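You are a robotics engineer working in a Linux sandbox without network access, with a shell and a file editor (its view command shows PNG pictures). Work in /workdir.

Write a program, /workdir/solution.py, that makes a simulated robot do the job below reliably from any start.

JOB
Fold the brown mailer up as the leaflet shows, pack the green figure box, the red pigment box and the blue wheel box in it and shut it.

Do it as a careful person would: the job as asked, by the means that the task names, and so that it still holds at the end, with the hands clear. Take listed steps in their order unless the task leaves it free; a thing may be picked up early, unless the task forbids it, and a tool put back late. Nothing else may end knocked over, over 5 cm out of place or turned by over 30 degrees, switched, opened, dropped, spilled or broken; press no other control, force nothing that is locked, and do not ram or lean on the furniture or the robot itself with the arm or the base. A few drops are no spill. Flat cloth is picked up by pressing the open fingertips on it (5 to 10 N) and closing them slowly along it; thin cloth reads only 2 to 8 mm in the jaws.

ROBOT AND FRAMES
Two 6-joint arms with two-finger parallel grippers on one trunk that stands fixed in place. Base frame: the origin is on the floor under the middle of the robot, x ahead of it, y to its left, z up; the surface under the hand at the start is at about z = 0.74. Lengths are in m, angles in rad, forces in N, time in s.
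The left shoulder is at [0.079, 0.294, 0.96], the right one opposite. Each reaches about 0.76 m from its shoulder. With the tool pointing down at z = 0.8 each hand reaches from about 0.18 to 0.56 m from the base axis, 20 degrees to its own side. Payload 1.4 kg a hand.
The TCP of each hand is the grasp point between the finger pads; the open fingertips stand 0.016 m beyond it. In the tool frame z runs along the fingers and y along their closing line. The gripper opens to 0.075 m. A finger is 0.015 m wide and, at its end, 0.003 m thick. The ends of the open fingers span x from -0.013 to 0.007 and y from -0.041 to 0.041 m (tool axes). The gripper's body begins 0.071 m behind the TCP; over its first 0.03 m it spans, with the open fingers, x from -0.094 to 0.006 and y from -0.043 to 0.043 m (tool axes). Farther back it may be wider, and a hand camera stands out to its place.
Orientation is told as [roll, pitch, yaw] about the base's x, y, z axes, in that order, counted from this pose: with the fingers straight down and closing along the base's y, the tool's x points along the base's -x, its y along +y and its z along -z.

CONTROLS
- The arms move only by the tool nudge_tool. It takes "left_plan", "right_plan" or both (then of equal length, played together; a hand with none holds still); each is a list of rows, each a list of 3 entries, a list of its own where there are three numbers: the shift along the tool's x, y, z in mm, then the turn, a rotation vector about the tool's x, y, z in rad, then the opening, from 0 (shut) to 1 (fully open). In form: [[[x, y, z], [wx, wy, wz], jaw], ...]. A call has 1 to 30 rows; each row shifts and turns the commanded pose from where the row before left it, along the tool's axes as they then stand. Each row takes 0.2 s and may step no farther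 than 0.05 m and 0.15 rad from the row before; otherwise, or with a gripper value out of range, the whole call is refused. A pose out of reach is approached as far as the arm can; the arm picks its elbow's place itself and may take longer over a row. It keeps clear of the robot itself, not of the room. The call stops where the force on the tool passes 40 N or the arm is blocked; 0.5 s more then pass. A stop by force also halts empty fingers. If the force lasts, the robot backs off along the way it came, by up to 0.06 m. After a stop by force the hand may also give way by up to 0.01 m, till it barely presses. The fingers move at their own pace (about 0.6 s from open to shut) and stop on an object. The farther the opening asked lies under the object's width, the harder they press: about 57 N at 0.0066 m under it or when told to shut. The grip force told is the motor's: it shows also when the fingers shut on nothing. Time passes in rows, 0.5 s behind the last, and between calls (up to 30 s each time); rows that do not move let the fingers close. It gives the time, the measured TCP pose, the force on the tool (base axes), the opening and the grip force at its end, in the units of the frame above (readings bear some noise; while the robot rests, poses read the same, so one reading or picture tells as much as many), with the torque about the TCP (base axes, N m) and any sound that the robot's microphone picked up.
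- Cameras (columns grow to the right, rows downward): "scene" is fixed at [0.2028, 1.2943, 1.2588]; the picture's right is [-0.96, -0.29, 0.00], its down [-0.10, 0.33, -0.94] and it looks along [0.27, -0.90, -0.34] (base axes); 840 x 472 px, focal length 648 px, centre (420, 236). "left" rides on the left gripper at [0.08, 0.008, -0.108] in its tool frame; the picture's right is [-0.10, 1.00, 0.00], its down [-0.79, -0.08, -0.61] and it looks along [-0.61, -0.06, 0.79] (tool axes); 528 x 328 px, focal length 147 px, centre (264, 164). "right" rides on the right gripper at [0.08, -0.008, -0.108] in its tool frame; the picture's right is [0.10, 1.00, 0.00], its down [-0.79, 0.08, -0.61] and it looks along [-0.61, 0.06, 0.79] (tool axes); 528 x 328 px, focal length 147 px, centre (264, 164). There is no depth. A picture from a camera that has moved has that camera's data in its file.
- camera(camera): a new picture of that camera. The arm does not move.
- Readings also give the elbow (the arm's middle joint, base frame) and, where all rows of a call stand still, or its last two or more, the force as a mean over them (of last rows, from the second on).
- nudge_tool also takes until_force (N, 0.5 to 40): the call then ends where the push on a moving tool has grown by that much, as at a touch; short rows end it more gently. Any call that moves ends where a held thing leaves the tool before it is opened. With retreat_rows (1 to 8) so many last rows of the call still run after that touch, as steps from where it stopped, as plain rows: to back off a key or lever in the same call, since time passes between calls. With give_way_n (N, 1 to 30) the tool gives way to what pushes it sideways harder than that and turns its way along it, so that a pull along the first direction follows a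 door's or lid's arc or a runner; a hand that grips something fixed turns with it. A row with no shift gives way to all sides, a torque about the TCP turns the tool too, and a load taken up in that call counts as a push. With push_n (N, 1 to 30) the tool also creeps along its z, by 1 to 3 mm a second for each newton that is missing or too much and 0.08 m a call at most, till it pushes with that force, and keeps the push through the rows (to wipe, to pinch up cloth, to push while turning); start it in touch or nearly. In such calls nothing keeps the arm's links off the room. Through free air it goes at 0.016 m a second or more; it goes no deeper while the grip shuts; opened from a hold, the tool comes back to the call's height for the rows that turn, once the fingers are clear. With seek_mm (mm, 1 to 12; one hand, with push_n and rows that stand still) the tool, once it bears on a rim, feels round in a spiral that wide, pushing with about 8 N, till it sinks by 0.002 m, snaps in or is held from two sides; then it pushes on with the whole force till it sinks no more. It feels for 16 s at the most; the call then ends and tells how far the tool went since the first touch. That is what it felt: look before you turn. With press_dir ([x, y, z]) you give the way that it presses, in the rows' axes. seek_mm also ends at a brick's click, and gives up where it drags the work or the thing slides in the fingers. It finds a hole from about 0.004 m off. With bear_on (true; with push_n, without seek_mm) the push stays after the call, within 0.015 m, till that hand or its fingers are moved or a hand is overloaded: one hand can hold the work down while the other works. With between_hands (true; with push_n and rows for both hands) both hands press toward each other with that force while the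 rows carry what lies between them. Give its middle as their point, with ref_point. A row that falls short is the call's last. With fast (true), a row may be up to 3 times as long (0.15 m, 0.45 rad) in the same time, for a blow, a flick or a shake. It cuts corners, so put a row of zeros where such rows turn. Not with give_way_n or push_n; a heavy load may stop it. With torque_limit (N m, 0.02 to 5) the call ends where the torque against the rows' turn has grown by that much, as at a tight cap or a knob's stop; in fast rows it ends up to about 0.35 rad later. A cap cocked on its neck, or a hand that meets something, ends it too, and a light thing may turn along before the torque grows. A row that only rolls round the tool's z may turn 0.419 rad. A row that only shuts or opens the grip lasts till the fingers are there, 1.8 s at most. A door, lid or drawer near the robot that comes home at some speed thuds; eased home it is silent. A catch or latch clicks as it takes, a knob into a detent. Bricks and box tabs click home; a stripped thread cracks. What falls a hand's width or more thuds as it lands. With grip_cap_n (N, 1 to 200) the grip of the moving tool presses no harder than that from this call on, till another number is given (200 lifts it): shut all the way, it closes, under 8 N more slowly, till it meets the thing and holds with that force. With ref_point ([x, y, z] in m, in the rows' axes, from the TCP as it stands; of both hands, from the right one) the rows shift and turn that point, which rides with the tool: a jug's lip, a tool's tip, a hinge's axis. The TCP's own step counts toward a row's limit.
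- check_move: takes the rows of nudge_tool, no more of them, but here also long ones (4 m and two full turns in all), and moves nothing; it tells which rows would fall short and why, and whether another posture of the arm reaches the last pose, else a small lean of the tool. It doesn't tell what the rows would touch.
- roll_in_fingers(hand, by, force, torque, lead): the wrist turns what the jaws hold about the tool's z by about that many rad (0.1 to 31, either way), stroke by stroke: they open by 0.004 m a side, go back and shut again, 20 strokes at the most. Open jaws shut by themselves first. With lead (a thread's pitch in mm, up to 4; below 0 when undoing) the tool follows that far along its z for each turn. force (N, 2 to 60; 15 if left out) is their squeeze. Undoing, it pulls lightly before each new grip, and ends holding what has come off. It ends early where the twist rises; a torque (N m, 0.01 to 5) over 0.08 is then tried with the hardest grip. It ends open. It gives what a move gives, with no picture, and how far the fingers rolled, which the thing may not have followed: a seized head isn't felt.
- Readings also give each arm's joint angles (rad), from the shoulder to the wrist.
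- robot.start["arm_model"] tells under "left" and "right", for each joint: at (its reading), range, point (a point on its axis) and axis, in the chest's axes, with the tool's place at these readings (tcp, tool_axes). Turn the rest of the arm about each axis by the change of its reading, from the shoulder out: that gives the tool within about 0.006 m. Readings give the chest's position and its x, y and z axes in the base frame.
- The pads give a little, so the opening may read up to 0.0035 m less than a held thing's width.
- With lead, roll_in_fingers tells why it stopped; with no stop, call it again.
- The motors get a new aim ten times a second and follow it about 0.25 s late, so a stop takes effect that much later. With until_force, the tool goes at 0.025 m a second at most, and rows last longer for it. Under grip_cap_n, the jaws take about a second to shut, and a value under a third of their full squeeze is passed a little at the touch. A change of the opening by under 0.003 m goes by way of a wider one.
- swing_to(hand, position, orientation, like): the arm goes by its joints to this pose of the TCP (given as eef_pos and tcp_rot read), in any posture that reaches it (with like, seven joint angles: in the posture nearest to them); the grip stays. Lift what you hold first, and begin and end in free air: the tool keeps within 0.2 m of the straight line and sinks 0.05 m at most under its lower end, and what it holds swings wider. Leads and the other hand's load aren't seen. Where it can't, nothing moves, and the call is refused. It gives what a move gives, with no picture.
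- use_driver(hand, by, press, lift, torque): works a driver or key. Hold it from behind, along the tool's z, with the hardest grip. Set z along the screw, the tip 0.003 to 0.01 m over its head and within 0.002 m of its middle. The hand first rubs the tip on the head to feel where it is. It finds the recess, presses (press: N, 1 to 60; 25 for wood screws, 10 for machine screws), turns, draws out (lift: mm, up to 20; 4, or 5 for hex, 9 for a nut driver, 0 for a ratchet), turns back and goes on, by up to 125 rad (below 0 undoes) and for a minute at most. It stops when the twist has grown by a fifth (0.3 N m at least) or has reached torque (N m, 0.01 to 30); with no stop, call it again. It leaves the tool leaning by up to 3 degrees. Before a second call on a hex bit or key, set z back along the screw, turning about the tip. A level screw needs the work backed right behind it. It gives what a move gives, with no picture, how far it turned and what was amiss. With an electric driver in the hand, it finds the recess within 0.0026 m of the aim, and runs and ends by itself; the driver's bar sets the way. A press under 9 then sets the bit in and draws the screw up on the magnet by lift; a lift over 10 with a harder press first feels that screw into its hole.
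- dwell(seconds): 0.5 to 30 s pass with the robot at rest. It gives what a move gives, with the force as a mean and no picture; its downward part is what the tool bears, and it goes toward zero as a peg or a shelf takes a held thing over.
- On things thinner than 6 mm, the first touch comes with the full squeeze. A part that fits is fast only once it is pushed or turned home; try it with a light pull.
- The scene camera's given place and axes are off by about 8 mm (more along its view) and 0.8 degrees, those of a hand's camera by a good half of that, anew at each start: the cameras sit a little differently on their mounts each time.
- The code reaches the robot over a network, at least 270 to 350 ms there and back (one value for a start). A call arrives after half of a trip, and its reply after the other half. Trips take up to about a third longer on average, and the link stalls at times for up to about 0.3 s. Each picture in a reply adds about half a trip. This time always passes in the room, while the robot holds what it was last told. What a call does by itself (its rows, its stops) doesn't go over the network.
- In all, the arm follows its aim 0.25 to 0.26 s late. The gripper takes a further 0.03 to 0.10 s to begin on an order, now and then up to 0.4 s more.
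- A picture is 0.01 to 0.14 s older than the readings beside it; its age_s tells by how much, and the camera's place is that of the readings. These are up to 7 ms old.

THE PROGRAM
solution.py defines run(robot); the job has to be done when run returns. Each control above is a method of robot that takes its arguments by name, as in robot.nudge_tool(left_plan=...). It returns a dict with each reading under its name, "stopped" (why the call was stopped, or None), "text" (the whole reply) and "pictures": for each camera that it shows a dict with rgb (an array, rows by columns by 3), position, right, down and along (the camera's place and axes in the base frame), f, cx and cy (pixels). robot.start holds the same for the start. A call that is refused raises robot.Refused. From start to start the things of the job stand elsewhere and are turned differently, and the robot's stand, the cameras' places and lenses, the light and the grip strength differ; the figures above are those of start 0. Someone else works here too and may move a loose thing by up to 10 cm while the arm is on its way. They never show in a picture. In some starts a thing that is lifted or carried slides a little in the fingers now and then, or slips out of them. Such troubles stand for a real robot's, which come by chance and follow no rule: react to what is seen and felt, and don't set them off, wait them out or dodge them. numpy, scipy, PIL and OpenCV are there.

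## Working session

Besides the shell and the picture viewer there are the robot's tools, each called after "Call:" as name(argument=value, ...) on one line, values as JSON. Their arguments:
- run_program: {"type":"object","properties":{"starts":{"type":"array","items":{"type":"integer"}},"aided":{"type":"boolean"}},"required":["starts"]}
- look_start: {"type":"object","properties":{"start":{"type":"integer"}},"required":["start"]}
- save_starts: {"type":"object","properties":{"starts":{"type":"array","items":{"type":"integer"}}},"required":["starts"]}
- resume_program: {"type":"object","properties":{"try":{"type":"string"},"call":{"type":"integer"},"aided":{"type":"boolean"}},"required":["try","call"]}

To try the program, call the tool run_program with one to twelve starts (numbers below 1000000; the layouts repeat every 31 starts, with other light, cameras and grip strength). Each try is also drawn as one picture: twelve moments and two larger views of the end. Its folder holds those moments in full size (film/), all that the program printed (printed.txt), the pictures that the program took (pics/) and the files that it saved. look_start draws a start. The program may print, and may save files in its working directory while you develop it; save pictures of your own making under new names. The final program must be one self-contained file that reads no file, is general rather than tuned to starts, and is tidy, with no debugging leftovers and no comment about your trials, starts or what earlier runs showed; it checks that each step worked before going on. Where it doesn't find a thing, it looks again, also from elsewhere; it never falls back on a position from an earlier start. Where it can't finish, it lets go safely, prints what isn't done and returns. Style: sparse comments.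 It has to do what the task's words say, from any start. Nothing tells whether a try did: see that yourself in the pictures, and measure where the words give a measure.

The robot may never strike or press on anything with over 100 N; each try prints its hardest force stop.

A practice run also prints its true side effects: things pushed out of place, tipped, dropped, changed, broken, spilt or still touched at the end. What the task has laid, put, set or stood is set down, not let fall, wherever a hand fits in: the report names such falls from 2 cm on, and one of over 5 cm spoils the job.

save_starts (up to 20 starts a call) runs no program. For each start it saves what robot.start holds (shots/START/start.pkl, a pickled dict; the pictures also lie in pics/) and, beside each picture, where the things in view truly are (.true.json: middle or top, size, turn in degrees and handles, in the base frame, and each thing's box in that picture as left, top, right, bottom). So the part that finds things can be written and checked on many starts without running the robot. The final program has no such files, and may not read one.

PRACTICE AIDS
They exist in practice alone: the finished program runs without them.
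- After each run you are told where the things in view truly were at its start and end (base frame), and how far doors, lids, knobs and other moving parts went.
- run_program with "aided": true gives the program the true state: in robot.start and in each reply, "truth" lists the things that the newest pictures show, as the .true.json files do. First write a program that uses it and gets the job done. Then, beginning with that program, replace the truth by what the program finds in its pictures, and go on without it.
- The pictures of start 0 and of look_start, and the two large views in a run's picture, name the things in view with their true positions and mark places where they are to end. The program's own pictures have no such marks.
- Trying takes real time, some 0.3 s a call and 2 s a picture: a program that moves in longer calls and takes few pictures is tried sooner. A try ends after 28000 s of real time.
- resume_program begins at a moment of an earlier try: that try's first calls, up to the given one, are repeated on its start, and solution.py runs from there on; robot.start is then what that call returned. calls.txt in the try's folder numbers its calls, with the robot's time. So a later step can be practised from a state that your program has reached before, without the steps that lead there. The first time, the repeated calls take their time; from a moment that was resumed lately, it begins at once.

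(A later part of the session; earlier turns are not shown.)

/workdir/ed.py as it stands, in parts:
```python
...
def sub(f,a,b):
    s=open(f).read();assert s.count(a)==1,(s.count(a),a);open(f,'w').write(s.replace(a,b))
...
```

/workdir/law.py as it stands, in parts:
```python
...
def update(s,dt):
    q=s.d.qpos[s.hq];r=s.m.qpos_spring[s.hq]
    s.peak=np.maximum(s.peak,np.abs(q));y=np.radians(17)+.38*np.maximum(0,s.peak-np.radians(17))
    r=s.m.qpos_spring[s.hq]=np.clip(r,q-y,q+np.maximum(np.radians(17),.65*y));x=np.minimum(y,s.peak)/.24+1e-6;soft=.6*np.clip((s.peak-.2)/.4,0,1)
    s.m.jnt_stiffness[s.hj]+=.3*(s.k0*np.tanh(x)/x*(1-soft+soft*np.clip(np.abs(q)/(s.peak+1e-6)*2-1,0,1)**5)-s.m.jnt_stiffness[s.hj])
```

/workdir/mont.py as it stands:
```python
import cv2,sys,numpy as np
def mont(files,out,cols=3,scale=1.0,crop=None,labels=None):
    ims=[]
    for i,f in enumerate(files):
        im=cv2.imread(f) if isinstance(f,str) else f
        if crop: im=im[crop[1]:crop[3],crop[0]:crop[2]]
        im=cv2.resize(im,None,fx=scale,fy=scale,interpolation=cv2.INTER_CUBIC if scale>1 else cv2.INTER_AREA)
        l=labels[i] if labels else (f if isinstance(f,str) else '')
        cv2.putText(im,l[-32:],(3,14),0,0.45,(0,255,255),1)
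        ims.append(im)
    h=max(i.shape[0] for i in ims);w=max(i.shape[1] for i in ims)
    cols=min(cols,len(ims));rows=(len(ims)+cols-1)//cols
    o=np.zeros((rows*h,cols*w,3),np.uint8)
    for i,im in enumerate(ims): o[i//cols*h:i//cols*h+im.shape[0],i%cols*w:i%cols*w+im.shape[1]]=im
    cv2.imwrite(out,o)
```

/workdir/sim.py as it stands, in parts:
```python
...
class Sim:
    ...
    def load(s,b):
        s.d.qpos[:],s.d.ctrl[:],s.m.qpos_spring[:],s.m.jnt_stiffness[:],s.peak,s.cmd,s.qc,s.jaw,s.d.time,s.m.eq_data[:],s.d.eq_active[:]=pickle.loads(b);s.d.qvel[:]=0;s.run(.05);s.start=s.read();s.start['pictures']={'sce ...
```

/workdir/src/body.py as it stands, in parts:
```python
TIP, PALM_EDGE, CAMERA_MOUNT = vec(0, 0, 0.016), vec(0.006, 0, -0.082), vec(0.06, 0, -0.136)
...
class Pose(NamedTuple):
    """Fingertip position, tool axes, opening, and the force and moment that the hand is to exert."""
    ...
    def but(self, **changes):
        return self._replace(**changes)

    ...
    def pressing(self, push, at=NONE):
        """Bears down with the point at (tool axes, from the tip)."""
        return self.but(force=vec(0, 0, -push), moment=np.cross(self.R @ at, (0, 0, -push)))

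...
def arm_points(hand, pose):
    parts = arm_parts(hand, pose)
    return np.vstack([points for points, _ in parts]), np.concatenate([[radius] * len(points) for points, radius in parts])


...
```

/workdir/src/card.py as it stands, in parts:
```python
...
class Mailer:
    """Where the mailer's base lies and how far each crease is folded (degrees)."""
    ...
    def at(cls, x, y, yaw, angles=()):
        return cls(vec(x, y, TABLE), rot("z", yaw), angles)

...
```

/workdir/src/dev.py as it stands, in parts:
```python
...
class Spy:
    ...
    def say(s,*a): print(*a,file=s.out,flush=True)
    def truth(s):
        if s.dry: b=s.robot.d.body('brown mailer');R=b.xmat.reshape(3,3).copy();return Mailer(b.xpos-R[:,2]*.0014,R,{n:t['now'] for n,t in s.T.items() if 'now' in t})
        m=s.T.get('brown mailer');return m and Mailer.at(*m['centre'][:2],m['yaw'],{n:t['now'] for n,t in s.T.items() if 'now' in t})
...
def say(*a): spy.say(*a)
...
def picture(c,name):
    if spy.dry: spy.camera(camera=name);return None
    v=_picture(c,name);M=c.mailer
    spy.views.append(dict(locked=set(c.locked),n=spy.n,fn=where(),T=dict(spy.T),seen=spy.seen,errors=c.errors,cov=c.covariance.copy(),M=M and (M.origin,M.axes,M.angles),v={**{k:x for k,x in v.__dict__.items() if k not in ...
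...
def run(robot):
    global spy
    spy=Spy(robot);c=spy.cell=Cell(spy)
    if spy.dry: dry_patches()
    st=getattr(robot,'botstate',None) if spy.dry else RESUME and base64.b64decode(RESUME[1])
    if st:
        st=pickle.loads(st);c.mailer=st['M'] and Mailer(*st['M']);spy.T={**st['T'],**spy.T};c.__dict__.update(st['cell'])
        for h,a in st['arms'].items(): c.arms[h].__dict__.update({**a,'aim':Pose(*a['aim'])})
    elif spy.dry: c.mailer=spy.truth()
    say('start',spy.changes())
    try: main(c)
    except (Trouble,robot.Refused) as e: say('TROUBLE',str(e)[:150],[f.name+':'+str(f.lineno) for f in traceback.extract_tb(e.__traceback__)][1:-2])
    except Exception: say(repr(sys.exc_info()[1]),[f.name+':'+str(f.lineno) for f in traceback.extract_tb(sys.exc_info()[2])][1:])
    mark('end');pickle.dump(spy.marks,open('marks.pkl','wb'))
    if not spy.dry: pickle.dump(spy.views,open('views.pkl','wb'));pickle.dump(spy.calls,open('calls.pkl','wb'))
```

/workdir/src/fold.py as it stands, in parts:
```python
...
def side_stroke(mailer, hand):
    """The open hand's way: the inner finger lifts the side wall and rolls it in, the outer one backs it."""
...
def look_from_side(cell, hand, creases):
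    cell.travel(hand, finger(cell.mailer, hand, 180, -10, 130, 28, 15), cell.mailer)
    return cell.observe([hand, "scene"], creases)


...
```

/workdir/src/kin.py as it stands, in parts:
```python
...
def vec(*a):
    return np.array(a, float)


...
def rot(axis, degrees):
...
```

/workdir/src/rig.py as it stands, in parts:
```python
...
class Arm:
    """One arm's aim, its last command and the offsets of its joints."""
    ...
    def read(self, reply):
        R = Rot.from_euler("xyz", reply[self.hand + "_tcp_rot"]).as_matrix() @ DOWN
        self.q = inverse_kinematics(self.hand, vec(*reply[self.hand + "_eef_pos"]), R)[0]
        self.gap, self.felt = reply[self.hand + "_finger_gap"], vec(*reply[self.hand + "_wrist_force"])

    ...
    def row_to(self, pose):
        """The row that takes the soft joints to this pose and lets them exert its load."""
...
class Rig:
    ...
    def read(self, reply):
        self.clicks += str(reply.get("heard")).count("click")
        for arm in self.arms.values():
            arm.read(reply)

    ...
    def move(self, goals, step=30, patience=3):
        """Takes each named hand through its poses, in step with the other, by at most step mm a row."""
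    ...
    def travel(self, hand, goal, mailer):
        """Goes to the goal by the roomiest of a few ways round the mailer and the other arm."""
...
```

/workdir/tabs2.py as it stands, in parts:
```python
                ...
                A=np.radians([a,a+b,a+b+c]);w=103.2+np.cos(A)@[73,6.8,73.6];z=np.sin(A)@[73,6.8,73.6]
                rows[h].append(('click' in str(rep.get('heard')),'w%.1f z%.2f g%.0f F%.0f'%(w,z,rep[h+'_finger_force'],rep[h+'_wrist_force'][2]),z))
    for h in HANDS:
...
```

```bash
cd /workdir && cat lib.py | head -30; cat > /tmp/a.py <<'E'
import pickle,numpy as np
exec(open('/workdir/lib.py').read())
np.set_printoptions(precision=2,suppress=True,linewidth=200)
for d,a,b in (('095_start106',262,269),('095_start109',264,279)):
    print(d)
    for n,rep,aims in pickle.load(open(f'runs/{d}/calls.pkl','rb')):
        if a<=n<=b: print(n,rep['left_wrist_force'],rep['right_wrist_force'],rep['right_moment'],np.degrees(rep['right_tcp_rot']).round(1),rep['right_eef_pos'],rep['left_eef_pos'])
        if n==a:
            L,R=Pose(*aims['left']),Pose(*aims['right']);o=arm_points('left',L)
            piv=R.tip+R.R@vec(.006,0,-.075)
            for dv in (0,15):
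              out=[]
              for df in (6,0,-6,-12,-18,-24,-30):
                S=R.R@rot('y',df)
                P=Pose(piv-S@vec(.006,0,-.075)+(dv/1000,0,0),S,R.jaw);p,r=arm_points('right',P)
                out.append('%.0f:%.0f'%(np.degrees(np.arccos(-S[2,2])),1000*(cdist(p,o[0])-r[:,None]-o[1]).min()))
              print(dv,out)
E
python /tmp/a.py
```

```text
import sys;sys.path.insert(0,"/workdir")
for f in open('/workdir/parts').read().split(): exec(compile(open(f'/workdir/src/{f}.py').read(),f'/workdir/src/{f}.py','exec'))
import pickle,glob,time,top
from mont import mont
np.set_printoptions(suppress=True,linewidth=190,precision=1)
def draw(v,M,reach=3,sc=1):
    im=v.rgb[...,::-1].copy();im[v.hidden>0]=im[v.hidden>0]//2+np.uint8([60,0,0]);im=cv2.resize(im,None,fx=sc,fy=sc);F=M.frames()
    pa,fl,px,out,w=match_edges(v,F,reach)
    for q,k in zip(v.project(carry(F,pa,fl)),w): cv2.circle(im,tuple(np.int32(((q+.5)*sc-.5)*8)),8,(0,255,0) if k else (0,0,255),-1,16,3)
    return im
class Shot:
    def __init__(s,n): s.start=top.start(n)
    def camera(s,camera): return s.start
def truecam(c,v,M):
    c.expect(M,.01,.01);c.fit([v],(30,20,12,8,5,3,3));return c.support
def rundir(run): return glob.glob(f'/workdir/runs/{run}*')[0]
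def records(run): return pickle.load(open(rundir(run)+'/views.pkl','rb'))
def revive(r):
    v=View.__new__(View);v.__dict__.update(r['v']);v.log=np.log(cv2.GaussianBlur(v.rgb.astype(np.float32),(0,0),.6)+6);v.hidden=np.zeros(v.rgb.shape[:2],np.uint8)
    for h,p in r['arms'].items(): v.hide_arm(h,Pose(*p))
    v.balance();m=r['T']['brown mailer'];v.T=Mailer.at(*m['centre'][:2],m['yaw'],{n:t['now'] for n,t in r['T'].items() if 'now' in t});v.M=r['M'] and Mailer(*r['M']);v.r=r;return v
def judge(M,h,p,o=None,ign=()):
    """worst of margin*100 and clearances"""
    if p.margin(h)<0: return round(p.margin(h)*100)-20,'reach'
    d=clearances(h,p,M,o and arm_points(OTHER[h],o));d={k:v for k,v in d.items() if not any(i in k for i in ign)};d['reach']=p.margin(h)*100;k=min(d,key=d.get);return round(d[k]),(''.join(w[0] for w in k.split()) if ' ' in k else k)
def observations(run,only=None):
    """(cell, views, args, kwargs, truth) for each observe call of a run; cell.picture replays"""
    R=records(run)
    for i,r in enumerate(R):
        if 'obs' in r and (not only or r['n'] in only):
095_start106
262 [-1.7, 0.3, 12.6] [1.8, 1.9, -0.1] [-0.09, 0.05, 0.02] [ -1.  -48.    3.3] [0.4652, -0.0295, 0.7841] [0.492, 0.1495, 0.7699]
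0 ['40:3', '46:9', '52:18', '58:26', '64:25', '70:26', '76:26']
15 ['40:2', '46:6', '52:12', '58:21', '64:25', '70:25', '76:25']
263 [-0.5, 0.4, 12.4] [1.9, 1.8, 0.8] [-0.09, 0.07, 0.03] [ -1.2 -47.9   3.5] [0.4651, -0.0308, 0.7832] [0.492, 0.1495, 0.7699]
264 [-1.0, 0.2, 13.7] [0.5, 1.6, 9.1] [-0.03, 0.22, 0.11] [ -1.2 -48.1   3.7] [0.4642, -0.0309, 0.7812] [0.4921, 0.1495, 0.7698]
265 [-0.9, -0.5, 14.0] [2.0, 2.7, 16.3] [-0.35, 1.24, -0.21] [ -1.4 -47.8   4. ] [0.4626, -0.0322, 0.7787] [0.4921, 0.1495, 0.7698]
266 [-0.7, 0.2, 13.6] [2.2, 3.1, 17.5] [-0.36, 0.95, -0.19] [ -1.7 -47.4   4.3] [0.4606, -0.0334, 0.7768] [0.4921, 0.1494, 0.7698]
267 [-1.9, -0.5, 12.7] [1.6, 2.0, 22.0] [-0.3, 1.21, -0.13] [ -1.7 -47.3   4.3] [0.4599, -0.0331, 0.7759] [0.4921, 0.1494, 0.7698]
268 [-0.8, 0.0, 13.2] [1.7, 0.7, 23.6] [-0.22, 1.29, -0.09] [ -1.6 -47.2   4.3] [0.4595, -0.0332, 0.7753] [0.4921, 0.1494, 0.7698]
269 [-0.7, 0.0, 12.2] [0.6, 3.2, 21.8] [-0.15, 1.18, -0.12] [ -0.9 -47.5   3.6] [0.4595, -0.0312, 0.7752] [0.4921, 0.1494, 0.7698]
095_start109
264 [-0.2, 0.2, 11.5] [1.0, 1.1, -2.0] [-0.08, 0.01, 0.05] [ -0.1 -44.7  -1.7] [0.4325, -0.0339, 0.7754] [0.475, 0.1519, 0.7651]
0 ['40:1', '46:9', '52:19', '58:29', '64:32', '70:33', '76:33']
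15 ['40:-2', '46:3', '52:11', '58:20', '64:30', '70:30', '76:31']
265 [-0.1, -0.1, 12.1] [0.4, 0.3, 1.9] [-0.12, 0.08, 0.02] [ -0.4 -44.6  -1.4] [0.4328, -0.0349, 0.7747] [0.475, 0.1519, 0.7651]
266 [1.1, 0.6, 10.9] [0.3, -1.0, 9.8] [0.01, 0.34, 0.18] [ -1.  -44.6  -0.8] [0.4325, -0.036, 0.7733] [0.4751, 0.1519, 0.765]
267 [0.1, -0.1, 11.2] [0.5, -0.1, 16.3] [0.02, 0.87, 0.17] [ -1.3 -44.4  -0.5] [0.4307, -0.036, 0.7722] [0.4751, 0.1519, 0.765]
268 [0.0, -0.4, 11.4] [0.6, 0.8, 23.2] [-0.04, 1.47, -0.01] [ -1.7 -44.1  -0.2] [0.4288, -0.0383, 0.7697] [0.4751, 0.1519, 0.7649]
269 [0.6, -0.7, 11.1] [-1.9, -1.0, 24.9] [0.1, 1.2, 0.17] [ -2.1 -43.9   0.1] [0.4274, -0.0384, 0.7678] [0.4751, 0.1519, 0.7649]
270 [-1.5, -0.3, 11.0] [-0.1, -0.4, 25.5] [0.08, 1.41, 0.12] [ -2.3 -43.6   0.4] [0.4266, -0.0392, 0.7657] [0.4752, 0.1519, 0.7649]
271 [-1.1, -1.1, 11.9] [-0.1, -0.3, 24.4] [0.1, 1.35, 0.05] [ -1.5 -44.1  -0.5] [0.4277, -0.0373, 0.7664] [0.4752, 0.1519, 0.7649]
272 [0.3, -1.0, 0.7] [0.2, -0.5, -0.6] [0.01, -0.05, 0.05] [ -0.7 -44.8  -1.4] [0.4341, -0.0355, 0.7759] [0.4786, 0.1509, 0.7688]
273 [-2.0, -0.8, 11.5] [1.8, 0.3, -1.7] [-0.08, -0.02, 0.05] [ -0.9 -44.2  -1. ] [0.431, -0.0343, 0.7756] [0.4761, 0.1514, 0.7653]
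274 [-2.6, -1.6, 9.3] [2.3, 0.6, 1.7] [-0.11, -0.04, 0.06] [ -0.9 -44.1  -0.9] [0.4304, -0.0344, 0.7748] [0.4761, 0.1514, 0.7654]
275 [-0.8, -1.6, 9.0] [2.2, 0.1, 7.6] [-0.17, 0.04, 0.06] [ -0.9 -44.1  -0.9] [0.4296, -0.0352, 0.7734] [0.4761, 0.1514, 0.7654]
276 [-0.6, -1.7, 8.4] [3.0, 2.4, 14.3] [-0.19, 0.83, -0.04] [ -1.1 -44.   -0.7] [0.4285, -0.036, 0.7716] [0.4762, 0.1514, 0.7654]
277 [-1.1, -1.2, 8.2] [3.3, 1.1, 16.6] [-0.35, 0.9, -0.16] [ -1.7 -43.7  -0.3] [0.4262, -0.038, 0.7695] [0.4762, 0.1514, 0.7654]
278 [-1.3, -1.8, 8.4] [1.7, 1.4, 19.2] [-0.21, 1.06, -0.09] [ -1.9 -43.7  -0.2] [0.4256, -0.0384, 0.7683] [0.4762, 0.1514, 0.7653]
279 [-0.5, -0.8, 7.5] [1.7, 1.3, 23.2] [-0.07, 0.94, 0.03] [ -2.1 -43.6  -0.2] [0.4255, -0.0386, 0.7679] [0.4762, 0.1514, 0.7653]
```

```bash
cd /workdir && cat ed.py; grep -n PALM_EDGE src/*.py | grep -v dev
cat > exp/rock.txt <<'E'
hand='right'
mailer=look_from_side(c,hand,{"right outer wall":(10,60)});stroke=side_stroke(mailer,hand);c.travel(hand,stroke[0],mailer);c.clicks=0
c.move({hand:stroke+stroke[-1:]},step=7)
p=c.arms[hand].aim
def rk(a):
    S=p.R@rot('y',-a);return p.but(tip=p.tip+(p.R-S)@PALM_EDGE,R=S)
for f,a in ((15,0),(15,3),(15,6),(15,9),(15,12),(3,0),(20,0),(20,3),(20,6),(20,9)):
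    if c.clicks<2: c.move({hand:[rk(a).pressing(f,PALM_EDGE)]*2},step=4);say(f,a,spy.T['right wall top']['now'])
E
./x "$(cat exp/rock.txt)" -r 095_start106:roll_sider
```

```text
import re
def sub(f,a,b):
    s=open(f).read();assert s.count(a)==1,(s.count(a),a);open(f,'w').write(s.replace(a,b))
def fn(f,name,text):
    """replace (or append) a top-level function"""
    s=open(f).read();m=re.search(rf'^def {name}\(.*?(?=^\S|\Z)',s[0:],re.S|re.M) if f'def {name}(' in s else None
    if m:
        i=m.start();j=re.search(r'\n\n\n(?=\S)|\Z',s[i:]).start()+i;s=s[:i]+text.strip('\n')+(s[j:] or '\n') if text else s[:i]+s[j+3:]
    else: s=s.rstrip('\n')+'\n\n\n'+text.strip('\n')+'\n'
    open(f,'w').write(s)
def put(f,text):
    for t in re.split(r'\n\n\n(?=def )',text.strip('\n')): fn(f,re.match(r'def (\w+)',t)[1],t)
src/body.py:3:TIP, PALM_EDGE, CAMERA_MOUNT = vec(0, 0, 0.016), vec(0.006, 0, -0.082), vec(0.06, 0, -0.136)
src/fold.py:242:            return cell.move({hand: cell.arms[hand].aim.pressing(10, PALM_EDGE)})
src/fold.py:266:                cell.move({hand: [pose.pressing(push, PALM_EDGE)] * 2}, step=4)
resume 095_start106 256
```

Call:
resume_program(try="095_start106", call=256, aided=true)

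```text
start 106: the program ran to its end; ended at 627 s after 9 calls; force stops 0; side effects: mailer front is still touched; mailer left back ear is still touched; mailer right side is still touched; mailer right inner is still touched; mailer right roll is still touched; picture: runs/096_start106/film.png
truly, at the start (base frame, m): brown mailer middle [0.357, 0.067, 0.741], turned -85.0 degrees; green figure box middle [0.551, -0.179, 0.748], turned 102.0 degrees; brown mailer inside top [0.361, 0.068, 0.743], turned -85.0 degrees; red pigment box middle [0.419, -0.333, 0.748], turned -78.0 degrees; blue wheel box middle [0.527, -0.309, 0.748], turned 80.0 degrees; brown mailer front wall middle [0.259, 0.059, 0.741], turned to 0.0 degrees (shut 90.0, open 0.0); brown mailer right front ear middle [0.27, -0.068, 0.741], turned to -0.0 degrees (shut 90.0, open 0.0); brown mailer left front ear middle [0.25, 0.187, 0.741], turned to -0.0 degrees (shut 90.0, open 0.0); brown mailer right outer wall middle [0.368, -0.072, 0.741], turned to 0.0 degrees (shut 90.0, open 0.0); brown mailer left outer wall middle [0.345, 0.207, 0.741], turned to 0.0 degrees (shut 90.0, open 0.0); brown mailer back wall middle [0.454, 0.075, 0.741], turned to -0.0 degrees (shut 90.0, open 0.0); brown mailer right wall top middle [0.371, -0.112, 0.741], turned to 0.0 degrees (shut 90.0, open 0.0); brown mailer right inner wall middle [0.374, -0.151, 0.741], turned to 0.0 degrees (shut 90.0, open 0.0); brown mailer left wall top middle [0.342, 0.247, 0.741], turned to 0.0 degrees (shut 90.0, open 0.0); brown mailer right back ear middle [0.463, -0.052, 0.741], turned to 0.0 degrees (shut 90.0, open 0.0); brown mailer left back ear middle [0.443, 0.202, 0.741], turned to 0.0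 degrees (shut 90.0, open 0.0)
truly, at the end (base frame, m): brown mailer middle [0.463, 0.064, 0.741], turned -88.0 degrees; green figure box middle [0.632, -0.326, 0.748], turned 0.0 degrees; brown mailer inside top [0.467, 0.064, 0.743], turned -88.0 degrees; red pigment box middle [0.419, -0.333, 0.748], turned -78.0 degrees; blue wheel box middle [0.521, -0.328, 0.748], turned 0.0 degrees; brown mailer right inner wall middle [0.467, -0.033, 0.78], turned to 100.0 degrees (shut 90.0, open 0.0); brown mailer right outer wall middle [0.467, -0.04, 0.778], turned to 89.7 degrees (shut 90.0, open 0.0); brown mailer left back ear middle [0.496, 0.151, 0.776], turned to 119.8 degrees (shut 90.0, open 0.0); brown mailer right front ear middle [0.432, -0.038, 0.778], turned to 89.6 degrees (shut 90.0, open 0.0); brown mailer right back ear middle [0.5, -0.035, 0.776], turned to 89.6 degrees (shut 90.0, open 0.0); brown mailer right wall top middle [0.467, -0.036, 0.815], turned to 80.3 degrees (shut 90.0, open 0.0); brown mailer left outer wall middle [0.457, 0.203, 0.742], turned to 0.5 degrees (shut 90.0, open 0.0); brown mailer back wall middle [0.524, 0.066, 0.778], turned to 90.6 degrees (shut 90.0, open 0.0); brown mailer left wall top middle [0.456, 0.243, 0.742], turned to 1.1 degrees (shut 90.0, open 0.0); brown mailer left front ear middle [0.395, 0.189, 0.777], turned to 0.4 degrees (shut 90.0, open 0.0); brown mailer left lid wing middle [0.547, 0.186, 0.867], turned to 0.2 degrees (shut 90.0, open 0.0)
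truly, parts that move: brown mailer front wall turns from 90 (shut) to 0 (open) degrees: 0 at the start, 0 to 89.6 on the way, 87.6 at the end; brown mailer right front ear turns from 90 (shut) to 0 (open) degrees: -0 at the start, -0 to 169.8 on the way, 89.6 at the end; brown mailer left front ear turns from 90 (shut) to 0 (open) degrees: -0 at the start, -0 to 0.5 on the way, 0.4 at the end; brown mailer right outer wall turns from 90 (shut) to 0 (open) degrees: 0 at the start, 0 to 90.2 on the way, 89.7 at the end; brown mailer left outer wall turns from 90 (shut) to 0 (open) degrees: 0 at the start, 0 to 2.2 on the way, 0.5 at the end; brown mailer back wall turns from 90 (shut) to 0 (open) degrees: -0 at the start, -0 to 147.5 on the way, 90.6 at the end; brown mailer right wall top turns from 90 (shut) to 0 (open) degrees: 0 at the start, 0 to 80.3 on the way, 80.3 at the end; brown mailer right inner wall turns from 90 (shut) to 0 (open) degrees: 0 at the start, 0 to 115.1 on the way, 100 at the end
```

```bash
cd /workdir && ./lg 40 | cut -c1-150
```

```text
# runs/096_start106
start fw:88 rfe:92 row:30 bw:92 rbe:88 lbe:120 l:-29 rlw:10 M:463,64,-88,0 GRE:632,-326,748,0,0 RED:419,-333,748,-78,0 BLU:521,-328,748,0,0
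 est-true -2.8,2.1,0.3 s0.93
 TXT stopped in row 22 (right hand): the held thing left the tool; the commanded pose is now the measured one
main L-90,48,24 e-2,2,1 F1,-1,9 g2 R97,11,29 e-2,1,2 F0,-1,-0 g9.3 row:90 rwt:65 riw:115 rlw:8
main R97,11,29 e-2,1,2 F0,-1,-0 g9.3 
main R96,13,30 e-4,3,3 F-1,1,12 g9.3 rfe:90 rwt:70 riw:110
15 0 69.6
 TXT heard: click, click
main R95,14,32 e-5,2,1 F-3,3,15 g9.6 rwt:80 riw:100
15 3 80.3
== end 265 t627.2
```

```bash
cd /workdir && python - <<'E'
from ed import *
sub('x',"""n,st=pickle.load(open(d+'/marks.pkl','rb'))[m];R=""","""m,*at=m.split('@');n,st=pickle.load(open(d+'/marks.pkl','rb'))[m]
    if at:
        n=int(at[0]);s=pickle.loads(st);s['aims']=[x[2] for x in pickle.load(open(d+'/calls.pkl','rb')) if x[0]<=n][-1];st=pickle.dumps(s)
    R=""")
sub('src/dev.py',"""    elif spy.dry: c.mailer=spy.truth()""","""        for h,a in st.get('aims',{}).items(): c.arms[h].row_to(Pose(*a))
    elif spy.dry: c.mailer=spy.truth()""")
E
sed -i '2,3d' exp/rock.txt; sed -i '1a c.clicks=0' exp/rock.txt;  ./x "$(cat exp/rock.txt)" -r 095_start106:roll_sider@263; awk '/== roll_sider/{p=1} p' runs/095_start106/log.txt | head -24 | cut -c1-120
```

```text
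resume 095_start106 263
== roll_sider 256 t600.5
 est-true -2.7,2.3,0.3 s0.92
roll_side R96,11,29 e-3,1,2 F-2,2,-0 g9.3 rfe:90 row:90 rwt:65 riw:115 rbe:90
seat_tabs R97,12,30 e-3,2,2 F-2,2,1 g9.3 
seat_tabs R95,13,31 e-4,3,3 F-2,1,9 g9.3 
seat_tabs R95,13,31 e-4,3,3 F-3,2,16 g9.3 
seat_tabs R95,12,30 e-4,2,2 F-3,2,17 g9.3 
seat_tabs R94,12,30 e-5,2,2 F-2,2,22 g9.3 rwt:68 riw:112
seat_tabs R94,12,30 e-5,2,2 F-1,2,24 g9.3 
seat_tabs R92,13,30 e-7,3,2 F-3,1,22 g15 rwt:73 riw:101
roll_side R98,11,30 e-1,1,-2 F-1,2,-1 g9.2 rwt:65 riw:115
seat_tabs R97,12,31 e-2,2,-1 F-1,2,-1 g9.2 
seat_tabs R96,13,31 e-3,3,-0 F-2,2,7 g9.2 
seat_tabs R94,13,31 e-5,3,-1 F-2,2,10 g9.3 
seat_tabs R94,13,31 e-5,3,-1 F-2,3,17 g9.2 rwt:67 riw:113
seat_tabs R94,11,30 e-5,1,-2 F-1,1,20 g9.3 
seat_tabs R94,11,30 e-5,1,-2 F-1,2,22 g9.3 
 TXT stopped in row 3 (right hand): the arm was blocked; the commanded pose is now the measured one
seat_tabs R95,13,29 e0,0,0 F1,6,3 g10 rwt:71 riw:110 M:465,65,-87,1
seat_tabs L-91,49,24 e-4,3,0 F0,-1,9 g2 rwt:74 riw:105
roll_side R99,3,25 e-0,-7,-11 F-2,1,-1 g9.3 
seat_tabs R98,3,25 e-2,-7,-11 F-4,2,0 g9.3 
seat_tabs R96,4,25 e-3,-6,-10 F-3,1,6 g9.3 
seat_tabs R95,4,25 e-4,-6,-11 F-1,3,12 g9.5 
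```

Call:
resume_program(try="095_start106", call=263, aided=true)

```text
start 106: the program ran to its end; ended at 641 s after 10 calls; force stops 0; side effects: mailer front is still touched; mailer left back ear is still touched; mailer right side is still touched; mailer right inner is still touched; mailer right roll is still touched; picture: runs/097_start106/film.png
truly, at the start (base frame, m): brown mailer middle [0.357, 0.067, 0.741], turned -85.0 degrees; green figure box middle [0.551, -0.179, 0.748], turned 102.0 degrees; brown mailer inside top [0.361, 0.068, 0.743], turned -85.0 degrees; red pigment box middle [0.419, -0.333, 0.748], turned -78.0 degrees; blue wheel box middle [0.527, -0.309, 0.748], turned 80.0 degrees; brown mailer front wall middle [0.259, 0.059, 0.741], turned to 0.0 degrees (shut 90.0, open 0.0); brown mailer right front ear middle [0.27, -0.068, 0.741], turned to -0.0 degrees (shut 90.0, open 0.0); brown mailer left front ear middle [0.25, 0.187, 0.741], turned to -0.0 degrees (shut 90.0, open 0.0); brown mailer right outer wall middle [0.368, -0.072, 0.741], turned to 0.0 degrees (shut 90.0, open 0.0); brown mailer left outer wall middle [0.345, 0.207, 0.741], turned to 0.0 degrees (shut 90.0, open 0.0); brown mailer back wall middle [0.454, 0.075, 0.741], turned to -0.0 degrees (shut 90.0, open 0.0); brown mailer right wall top middle [0.371, -0.112, 0.741], turned to 0.0 degrees (shut 90.0, open 0.0); brown mailer right inner wall middle [0.374, -0.151, 0.741], turned to 0.0 degrees (shut 90.0, open 0.0); brown mailer left wall top middle [0.342, 0.247, 0.741], turned to 0.0 degrees (shut 90.0, open 0.0); brown mailer right back ear middle [0.463, -0.052, 0.741], turned to 0.0 degrees (shut 90.0, open 0.0); brown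 mailer left back ear middle [0.443, 0.202, 0.741], turned to 0.0 degrees (shut 90.0, open 0.0)
truly, at the end (base frame, m): brown mailer middle [0.462, 0.064, 0.742], turned -88.0 degrees; green figure box middle [0.632, -0.326, 0.748], turned 0.0 degrees; brown mailer inside top [0.466, 0.064, 0.743], turned -88.0 degrees; red pigment box middle [0.419, -0.333, 0.748], turned -78.0 degrees; blue wheel box middle [0.521, -0.328, 0.748], turned 0.0 degrees; brown mailer left back ear middle [0.496, 0.151, 0.777], turned to 120.2 degrees (shut 90.0, open 0.0); brown mailer right inner wall middle [0.465, -0.033, 0.781], turned to 110.3 degrees (shut 90.0, open 0.0); brown mailer right outer wall middle [0.466, -0.04, 0.779], turned to 89.9 degrees (shut 90.0, open 0.0); brown mailer right front ear middle [0.431, -0.038, 0.778], turned to 89.6 degrees (shut 90.0, open 0.0); brown mailer left outer wall middle [0.457, 0.204, 0.742], turned to 0.5 degrees (shut 90.0, open 0.0); brown mailer back wall middle [0.523, 0.066, 0.779], turned to 91.1 degrees (shut 90.0, open 0.0); brown mailer left wall top middle [0.456, 0.243, 0.743], turned to 1.1 degrees (shut 90.0, open 0.0); brown mailer left front ear middle [0.395, 0.189, 0.777], turned to 0.4 degrees (shut 90.0, open 0.0); brown mailer left lid wing middle [0.545, 0.186, 0.869], turned to 0.2 degrees (shut 90.0, open 0.0); brown mailer right lid wing middle [0.552, -0.052, 0.87], turned to 4.6 degrees (shut 90.0, open 0.0); brown mailer front wall middle [0.399, 0.061, 0.778], turned to 88.1 degrees (shut 90.0, open 0.0)
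truly, parts that move: brown mailer front wall turns from 90 (shut) to 0 (open) degrees: 0 at the start, 0 to 88.1 on the way, 88.1 at the end; brown mailer right front ear turns from 90 (shut) to 0 (open) degrees: -0 at the start, -0 to 91.5 on the way, 89.6 at the end; brown mailer left front ear turns from 90 (shut) to 0 (open) degrees: -0 at the start, -0 to 0.4 on the way, 0.4 at the end; brown mailer right outer wall turns from 90 (shut) to 0 (open) degrees: 0 at the start, 0 to 90.2 on the way, 89.9 at the end; brown mailer left outer wall turns from 90 (shut) to 0 (open) degrees: 0 at the start, 0 to 0.5 on the way, 0.5 at the end; brown mailer back wall turns from 90 (shut) to 0 (open) degrees: -0 at the start, -0 to 92.2 on the way, 91.1 at the end; brown mailer right wall top turns from 90 (shut) to 0 (open) degrees: 0 at the start, 0 to 69.7 on the way, 69.7 at the end; brown mailer right inner wall turns from 90 (shut) to 0 (open) degrees: 0 at the start, 0 to 114.6 on the way, 110.3 at the end
```

```bash
cd /workdir && ./lg 40 | cut -c1-150
```

```text
# runs/097_start106
start fw:88 rfe:90 row:90 bw:91 rwt:65 riw:115 rbe:90 lbe:120 l:-29 rlw:10 M:463,65,-88,0 GRE:632,-326,748,0,0 RED:419,-333,748,-78,0 BLU:521,-328,748
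main R95,13,31 e-4,3,3 F-1,2,9 g9.3 
15 0 65.3
main R94,14,33 e-5,1,2 F-5,4,12 g9.3 
15 3 66.9
main R93,14,36 e-6,-1,1 F-4,6,11 g9.5 rwt:68 riw:112
15 6 68.1
main R93,17,39 e-6,-1,1 F-4,5,12 g9.5 
15 9 68.7
main R93,18,42 e-6,-2,0 F-4,4,12 g9.6 
15 12 68.8
main R98,15,38 e-1,5,10 F0,0,2 g9.2 
3 0 68.4
main R95,16,31 e-4,6,4 F-1,1,14 g9.3 
20 0 68.0
main R95,14,32 e-4,1,0 F-4,6,15 g9.3 
20 3 68.6
main R95,15,35 e-5,0,-0 F-4,5,16 g9.5 
20 6 69.3
main R94,17,38 e-5,-1,-1 F-6,7,15 g9.6 
20 9 69.7
== end 273 t640.4
```

```bash
cd /workdir && cat > exp/rock.txt <<'E'
hand='right';c.clicks=0
p=c.arms[hand].aim;L=c.arms['left'].aim
for f,dv,lf in ((15,0,14),(15,2,14),(15,4,14),(15,6,14),(15,6,9),(15,9,9),(20,9,9)):
    if c.clicks<2: c.move({hand:[p.pressing(f,PALM_EDGE)]*2,'left':L.but(tip=L.tip+c.mailer.axes[:,1]*dv/1000).pressing(lf,.65*CAMERA_MOUNT)},step=4);say(f,dv,lf,*[spy.T[k]['now'] for k in('right wall top','back wall','front wall')])
E
./x "$(cat exp/rock.txt)" -r 095_start106:roll_sider@263; cat src/card.py | head -50
```

```text
resume 095_start106 263


def mirrored(points):
    return points + [(-u, v) for u, v in reversed(points)]


def blank_panels():
    """name: (parent, a point on the crease, direction away from it, outline); flat, in mm, u right, v to the lid."""
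    panels = {
        "base": (None, (0, 0), (0, 1), mirrored([(103.2, -61.5), (103.2, 61.5)])),
        "front wall": ("base", (0, -61.5), (0, -1), mirrored([(99.8, -134.3), (99.8, -61.5)])),
        "back wall": ("base", (0, 61.5), (0, 1), mirrored([(99.8, 61.5), (99.8, 134.3)])),
        "lid": ("back wall", (0, 134.3), (0, 1), mirrored([(92.5, 134.3), (92.5, 254.1)])),
        "tuck flap": ("lid", (0, 254.1), (0, 1), mirrored([(87, 254.1), (87, 302), (82, 315), (69, 320.6)])),
    }
    ear = [(0, 3), (52, 3), (57, 7), (57, 54), (31, 67.5), (0, 70)]
    wing = [(0, 2), (15, 5), (32, 15), (50, 34), (64, 53), (64, 89), (0, 113)]
    for side in HANDS:
        s = -SIDE[side]
        for name, parent, crease, outline in (
                ("front ear", "front wall", 99.8, [(a, -61.5 - b) for a, b in reversed(ear)]),
                ("back ear", "back wall", 99.8, [(a, 61.5 + b) for a, b in ear]),
                ("lid wing", "lid", 92.5, [(a, 134.3 + b) for a, b in wing]),
                ("outer wall", "base", 103.2, [(0, -62), (73, -62), (73, 62), (0, 62)]),
                ("wall top", side + " outer wall", 176.2, [(0, -58), (6.8, -58), (6.8, 58), (0, 58)]),
                ("inner wall", side + " wall top", 183.0, [(0, -58), (70.6, -55), (70.6, 55), (0, 58)])):
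            points = [(s * (crease + a), b) for a, b in outline]
            panels[f"{side} {name}"] = (parent, (s * crease, 0), (s, 0), points[::int(s)])
    return panels


def half_planes(outline):
    corners = np.array(outline, float)
    edges = np.roll(corners, -1, 0) - corners
    normals = edges[:, ::-1] * (1, -1) / np.linalg.norm(edges, axis=1)[:, None]
    return normals, (normals * corners).sum(1)


def beyond(panel, flat):
    """How far flat points (mm) lie outside a panel's outline."""
    normals, limits = BOUNDS[panel]
    return (flat @ normals.T - limits).max(-1)


TABLE = 0.74
PANELS = blank_panels()
BOUNDS = [half_planes(panel[3]) for panel in PANELS.values()]
CREASE_POINT = np.array([(*panel[1], 0) for panel in PANELS.values()]) / 1000
CREASE_AXIS = np.array([(dv, -du, 0) for _, _, (du, dv), _ in PANELS.values()], float)
```

Call:
resume_program(try="095_start106", call=263, aided=true)

```text
start 106: the program ran to its end; ended at 633 s after 7 calls; force stops 0; side effects: mailer front is still touched; mailer left back ear is still touched; mailer right side is still touched; mailer right inner is still touched; mailer right roll is still touched; picture: runs/098_start106/film.png
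truly, at the start (base frame, m): brown mailer middle [0.357, 0.067, 0.741], turned -85.0 degrees; green figure box middle [0.551, -0.179, 0.748], turned 102.0 degrees; brown mailer inside top [0.361, 0.068, 0.743], turned -85.0 degrees; red pigment box middle [0.419, -0.333, 0.748], turned -78.0 degrees; blue wheel box middle [0.527, -0.309, 0.748], turned 80.0 degrees; brown mailer front wall middle [0.259, 0.059, 0.741], turned to 0.0 degrees (shut 90.0, open 0.0); brown mailer right front ear middle [0.27, -0.068, 0.741], turned to -0.0 degrees (shut 90.0, open 0.0); brown mailer left front ear middle [0.25, 0.187, 0.741], turned to -0.0 degrees (shut 90.0, open 0.0); brown mailer right outer wall middle [0.368, -0.072, 0.741], turned to 0.0 degrees (shut 90.0, open 0.0); brown mailer left outer wall middle [0.345, 0.207, 0.741], turned to 0.0 degrees (shut 90.0, open 0.0); brown mailer back wall middle [0.454, 0.075, 0.741], turned to -0.0 degrees (shut 90.0, open 0.0); brown mailer right wall top middle [0.371, -0.112, 0.741], turned to 0.0 degrees (shut 90.0, open 0.0); brown mailer right inner wall middle [0.374, -0.151, 0.741], turned to 0.0 degrees (shut 90.0, open 0.0); brown mailer left wall top middle [0.342, 0.247, 0.741], turned to 0.0 degrees (shut 90.0, open 0.0); brown mailer right back ear middle [0.463, -0.052, 0.741], turned to 0.0 degrees (shut 90.0, open 0.0); brown mailer left back ear middle [0.443, 0.202, 0.741], turned to 0.0 degrees (shut 90.0, open 0.0)
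truly, at the end (base frame, m): brown mailer middle [0.463, 0.064, 0.741], turned -88.0 degrees; green figure box middle [0.632, -0.326, 0.748], turned 0.0 degrees; brown mailer inside top [0.467, 0.064, 0.743], turned -88.0 degrees; red pigment box middle [0.419, -0.333, 0.748], turned -78.0 degrees; blue wheel box middle [0.521, -0.328, 0.748], turned 0.0 degrees; brown mailer right outer wall middle [0.467, -0.039, 0.778], turned to 90.1 degrees (shut 90.0, open 0.0); brown mailer right inner wall middle [0.467, -0.033, 0.781], turned to 112.9 degrees (shut 90.0, open 0.0); brown mailer left back ear middle [0.497, 0.151, 0.776], turned to 120.5 degrees (shut 90.0, open 0.0); brown mailer right front ear middle [0.432, -0.037, 0.777], turned to 89.7 degrees (shut 90.0, open 0.0); brown mailer right wall top middle [0.467, -0.036, 0.816], turned to 67.1 degrees (shut 90.0, open 0.0); brown mailer left outer wall middle [0.458, 0.204, 0.742], turned to 0.5 degrees (shut 90.0, open 0.0); brown mailer back wall middle [0.524, 0.066, 0.778], turned to 90.5 degrees (shut 90.0, open 0.0); brown mailer left wall top middle [0.457, 0.244, 0.742], turned to 1.1 degrees (shut 90.0, open 0.0); brown mailer left front ear middle [0.397, 0.19, 0.777], turned to 0.4 degrees (shut 90.0, open 0.0); brown mailer left lid wing middle [0.549, 0.187, 0.867], turned to 0.2 degrees (shut 90.0, open 0.0); brown mailer front wall middle [0.401, 0.062, 0.778], turned to 88.6 degrees (shut 90.0, open 0.0)
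truly, parts that move: brown mailer front wall turns from 90 (shut) to 0 (open) degrees: 0 at the start, 0 to 88.6 on the way, 88.6 at the end; brown mailer right front ear turns from 90 (shut) to 0 (open) degrees: -0 at the start, -0 to 89.7 on the way, 89.7 at the end; brown mailer left front ear turns from 90 (shut) to 0 (open) degrees: -0 at the start, -0 to 0.4 on the way, 0.4 at the end; brown mailer right outer wall turns from 90 (shut) to 0 (open) degrees: 0 at the start, 0 to 90.1 on the way, 90.1 at the end; brown mailer left outer wall turns from 90 (shut) to 0 (open) degrees: 0 at the start, 0 to 0.5 on the way, 0.5 at the end; brown mailer back wall turns from 90 (shut) to 0 (open) degrees: -0 at the start, -0 to 91.2 on the way, 90.5 at the end; brown mailer right wall top turns from 90 (shut) to 0 (open) degrees: 0 at the start, 0 to 67.1 on the way, 67.1 at the end; brown mailer right inner wall turns from 90 (shut) to 0 (open) degrees: 0 at the start, 0 to 114.6 on the way, 112.9 at the end
```

```bash
cd /workdir && ./lg 40 | cut -c1-150
```

```text
# runs/098_start106
start fw:88 rfe:90 row:90 bw:91 rwt:65 riw:115 rbe:88 lbe:120 l:-29 rlw:10 M:463,65,-88,0 GRE:632,-326,748,0,0 RED:419,-333,748,-78,0 BLU:521,-328,748
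main L-91,48,24 e-3,2,-0 F1,-2,14 g2 R95,14,31 e-4,4,4 F-3,3,12 g9.3 
15 0 14 65.4 91.2 88.0
main L-91,48,24 e-3,0,0 F-1,-5,13 g2.1 R95,14,31 e-4,4,3 F-4,4,11 g9.3 
15 2 14 65.8 91.0 88.3
main L-91,48,24 e-3,-1,0 F-1,-6,13 g2.1 R95,14,31 e-4,4,3 F-3,4,9 g9.3 
15 4 14 65.9 91.0 88.3
main L-91,49,24 e-3,-3,0 F-1,-6,13 g2.1 R95,14,31 e-4,4,3 F-4,3,10 g9.3 
15 6 14 66.1 90.8 88.4
main L-92,48,24 e-4,-4,-0 F-1,-7,11 g2.1 R96,14,31 e-4,4,3 F-3,4,11 g9.3 
15 6 9 66.2 90.7 88.5
main L-91,49,24 e-4,-6,-0 F-0,-7,11 g2.1 R96,14,31 e-3,4,3 F-3,3,11 g9.2 
15 9 9 66.4 90.5 88.5
main L-91,49,24 e-4,-6,-0 F-1,-8,10 g2.1 R95,13,31 e-4,3,3 F-3,2,15 g9.3 
20 9 9 67.0 90.5 88.6
== end 270 t633.1
```

```bash
cd /workdir && cat > tabs3.py <<'E'
import sys,pickle,glob,numpy as np
exec(open('/workdir/lib.py').read())
d=glob.glob(f'runs/{sys.argv[1]}*')[0];h=sys.argv[2];lo,hi=map(int,sys.argv[3:5])
calls=pickle.load(open(d+'/calls.pkl','rb'));T={};mk=pickle.load(open(d+'/marks.pkl','rb'));st=pickle.loads(mk.get('roll_side'+h[0],mk['end'])[1]);T.update(st['T'])
A=Arm(h);A.__dict__.update(st['arms'][h]);A.aim=Pose(*A.aim)
for n,rep,aims in calls:
    T.update({t['name'].replace('brown mailer ',''):t for t in rep.get('truth') or []})
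    if lo<=n<=hi:
        a,b,c=[T[f'{h} {k}']['now'] for k in('outer wall','wall top','inner wall')];m=T['brown mailer'];M=Mailer.at(*m['centre'][:2],m['yaw'],{})
        B=np.radians([a,a+b,a+b+c]);w=103.2+np.cos(B)@[73,6.8,73.6];A.read(rep);A.row_to(Pose(*aims[h]));P=A.pose;y=P.R[:,1]@M.axes
        print(n,'top%.1f w%.1f gap%.1f grip%.0f'%(b,w,rep[h+'_finger_gap']*1e3,rep[h+'_finger_force']),'tip',((P.tip-M.origin)@M.axes*1e3).round(0),'tw%.1f lean%.1f'%(np.degrees(y[1]*y[0]),np.degrees(y[2]*y[0])),'F',(A.felt@M.axes).round(0),'cmd%.0f'%-A.aim.force[2],rep.get('heard') or '',str(rep['stopped'] or '')[32:52])
E
python tabs3.py 095_start106 right 274 296; python tabs3.py 096 right 261 266;python tabs3.py 095_start107 right 274 282
```

```text
274 top67.3 w96.9 gap9.2 grip7 tip [92. 10. 31.] tw0.8 lean-2.0 F [-2.  3. 17.] cmd23  
275 top68.1 w96.9 gap9.3 grip7 tip [92.  9. 30.] tw0.9 lean-1.9 F [-1.  1. 20.] cmd26  
276 top68.6 w96.9 gap9.3 grip8 tip [91.  9. 30.] tw0.9 lean-2.0 F [-1.  2. 22.] cmd28  
277 top70.6 w97.8 gap10.4 grip18 tip [88. 14. 39.] tw-0.9 lean-3.3 F [1. 6. 3.] cmd28  he arm was blocked; 
278 top74.3 w95.6 gap15.2 grip0 tip [95.  6. 28.] tw-0.7 lean-1.6 F [ 0. -1.  1.] cmd-0  
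279 top73.9 w96.8 gap9.3 grip6 tip [97. -2. 25.] tw0.2 lean-1.1 F [-2.  1. -1.] cmd-0  
280 top73.9 w96.9 gap9.3 grip5 tip [96. -2. 25.] tw0.3 lean-1.2 F [-4.  2.  0.] cmd5  
281 top73.8 w96.8 gap9.3 grip6 tip [95. -1. 26.] tw0.6 lean-1.5 F [-3.  1.  6.] cmd13  
282 top73.8 w96.8 gap9.5 grip7 tip [94. -1. 25.] tw0.6 lean-1.7 F [-1.  3. 12.] cmd19  
283 top73.8 w96.8 gap9.5 grip6 tip [94. -2. 24.] tw0.7 lean-1.7 F [-3.  2. 16.] cmd23  
284 top73.8 w96.9 gap9.5 grip6 tip [94. -2. 24.] tw0.8 lean-1.6 F [-2.  2. 19.] cmd26  
285 top73.7 w96.8 gap9.5 grip6 tip [93. -2. 24.] tw0.9 lean-1.7 F [-2.  1. 21.] cmd28  
286 top69.4 w95.2 gap15.1 grip0 tip [91. -2. 24.] tw1.0 lean-2.3 F [-4.  1. 21.] cmd28  
287 top71.5 w96.9 gap9.3 grip6 tip [97. -2. 23.] tw-0.4 lean-1.1 F [-1.  1. -2.] cmd-0  
288 top71.5 w96.9 gap9.3 grip6 tip [96. -1. 24.] tw0.1 lean-1.1 F [-1.  1.  2.] cmd5  
289 top72.1 w96.9 gap9.3 grip6 tip [94. -0. 24.] tw0.3 lean-1.6 F [-1.  1. 10.] cmd13  
290 top72.2 w96.9 gap9.3 grip6 tip [93. -1. 24.] tw0.4 lean-1.6 F [-2.  1. 17.] cmd19  
291 top72.2 w96.9 gap9.3 grip7 tip [93. -2. 23.] tw0.5 lean-1.5 F [-2.  2. 20.] cmd23  
292 top72.3 w96.9 gap9.3 grip7 tip [92. -2. 24.] tw0.6 lean-1.5 F [-1.  2. 23.] cmd26  
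293 top72.4 w96.8 gap9.3 grip7 tip [92. -2. 23.] tw0.7 lean-1.5 F [-2. -0. 24.] cmd28  
294 top69.5 w95.2 gap15.1 grip0 tip [90. -1. 24.] tw0.8 lean-2.0 F [-3.  1. 24.] cmd28  
295 top46.9 w43.0 gap45.3 grip0 tip [ 94. -41.  69.] tw0.1 lean-1.3 F [-0.  1.  0.] cmd-0  
296 top46.9 w43.0 gap0.0 grip46 tip [ 279. -115.  238.] tw26.1 lean-0.7 F [-1. -1.  0.] cmd-0  
261 top5.5 w111.5 gap74.1 grip0 tip [136.   5.  91.] tw0.1 lean-28.2 F [ 1.  1. -1.] cmd0  
262 top64.8 w96.8 gap9.6 grip6 tip [95.  8. 30.] tw0.3 lean-2.1 F [-1.  1.  2.] cmd-0  the held thing left 
263 top64.7 w96.8 gap9.3 grip4 tip [95.  9. 29.] tw0.6 lean-1.3 F [ 0. -1. -0.] cmd-0  
264 top69.6 w96.8 gap9.3 grip4 tip [93. 11. 30.] tw0.8 lean-1.7 F [-1.  1. 12.] cmd15  
265 top80.3 w96.9 gap9.6 grip6 tip [92. 12. 32.] tw0.6 lean-2.6 F [-3.  3. 15.] cmd15 click, click 
274 top66.3 w96.7 gap9.5 grip5 tip [99. 13. 31.] tw0.1 lean-1.6 F [-2.  3. 11.] cmd19  
275 top67.6 w96.9 gap9.5 grip5 tip [98. 13. 32.] tw0.3 lean-1.7 F [-2.  2. 17.] cmd23  
276 top68.3 w96.9 gap9.5 grip6 tip [99. 13. 30.] tw0.1 lean-1.6 F [-1.  1. 19.] cmd26  
277 top68.8 w96.9 gap9.5 grip5 tip [99. 13. 30.] tw0.2 lean-1.7 F [-2.  2. 21.] cmd28  
278 top71.5 w89.6 gap14.3 grip0 tip [97. 13. 30.] tw-0.1 lean-2.2 F [-2.  1. 23.] cmd28  
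279 top62.5 w88.9 gap15.2 grip0 tip [100.  12.  32.] tw0.4 lean-0.7 F [-0.  0.  0.] cmd-0  the held thing left 
280 top63.9 w96.8 gap9.5 grip5 tip [101.   9.  33.] tw-0.1 lean-1.0 F [-2.  3. -2.] cmd-0  
281 top63.9 w96.8 gap9.5 grip6 tip [100.  12.  33.] tw0.9 lean-1.3 F [-2.  3.  0.] cmd5  
282 top64.1 w96.8 gap9.5 grip6 tip [98. 12. 34.] tw0.8 lean-1.7 F [-2.  3.  6.] cmd13  
```

```bash
cd /workdir && cat > exp/rock.txt <<'E'
hand='right';c.clicks=0
p=c.arms[hand].aim;A=c.mailer.axes
def rk(out,tw=0,dw=0):
    S=A@rot('y',out)@rot('z',tw)@A.T@p.R;return p.but(tip=p.tip+A[:,0]*dw/1000,R=S)
c.picture('right')
for f,o,tw,dw in ((2,4,0,0),(18,4,0,0),(2,7,0,0),(18,7,0,0),(2,3,4,0),(18,3,4,0),(2,-4,0,0),(18,-4,0,0)):
    if c.clicks<2:
        c.move({hand:[rk(o,tw,dw).pressing(f,PALM_EDGE)]*2},step=4);say(f,o,tw,spy.T['right wall top']['now'])
        if f>10: c.picture('right')
E
./x "$(cat exp/rock.txt)" -r 095_start106:roll_sider@263
```

```text
resume 095_start106 263
```

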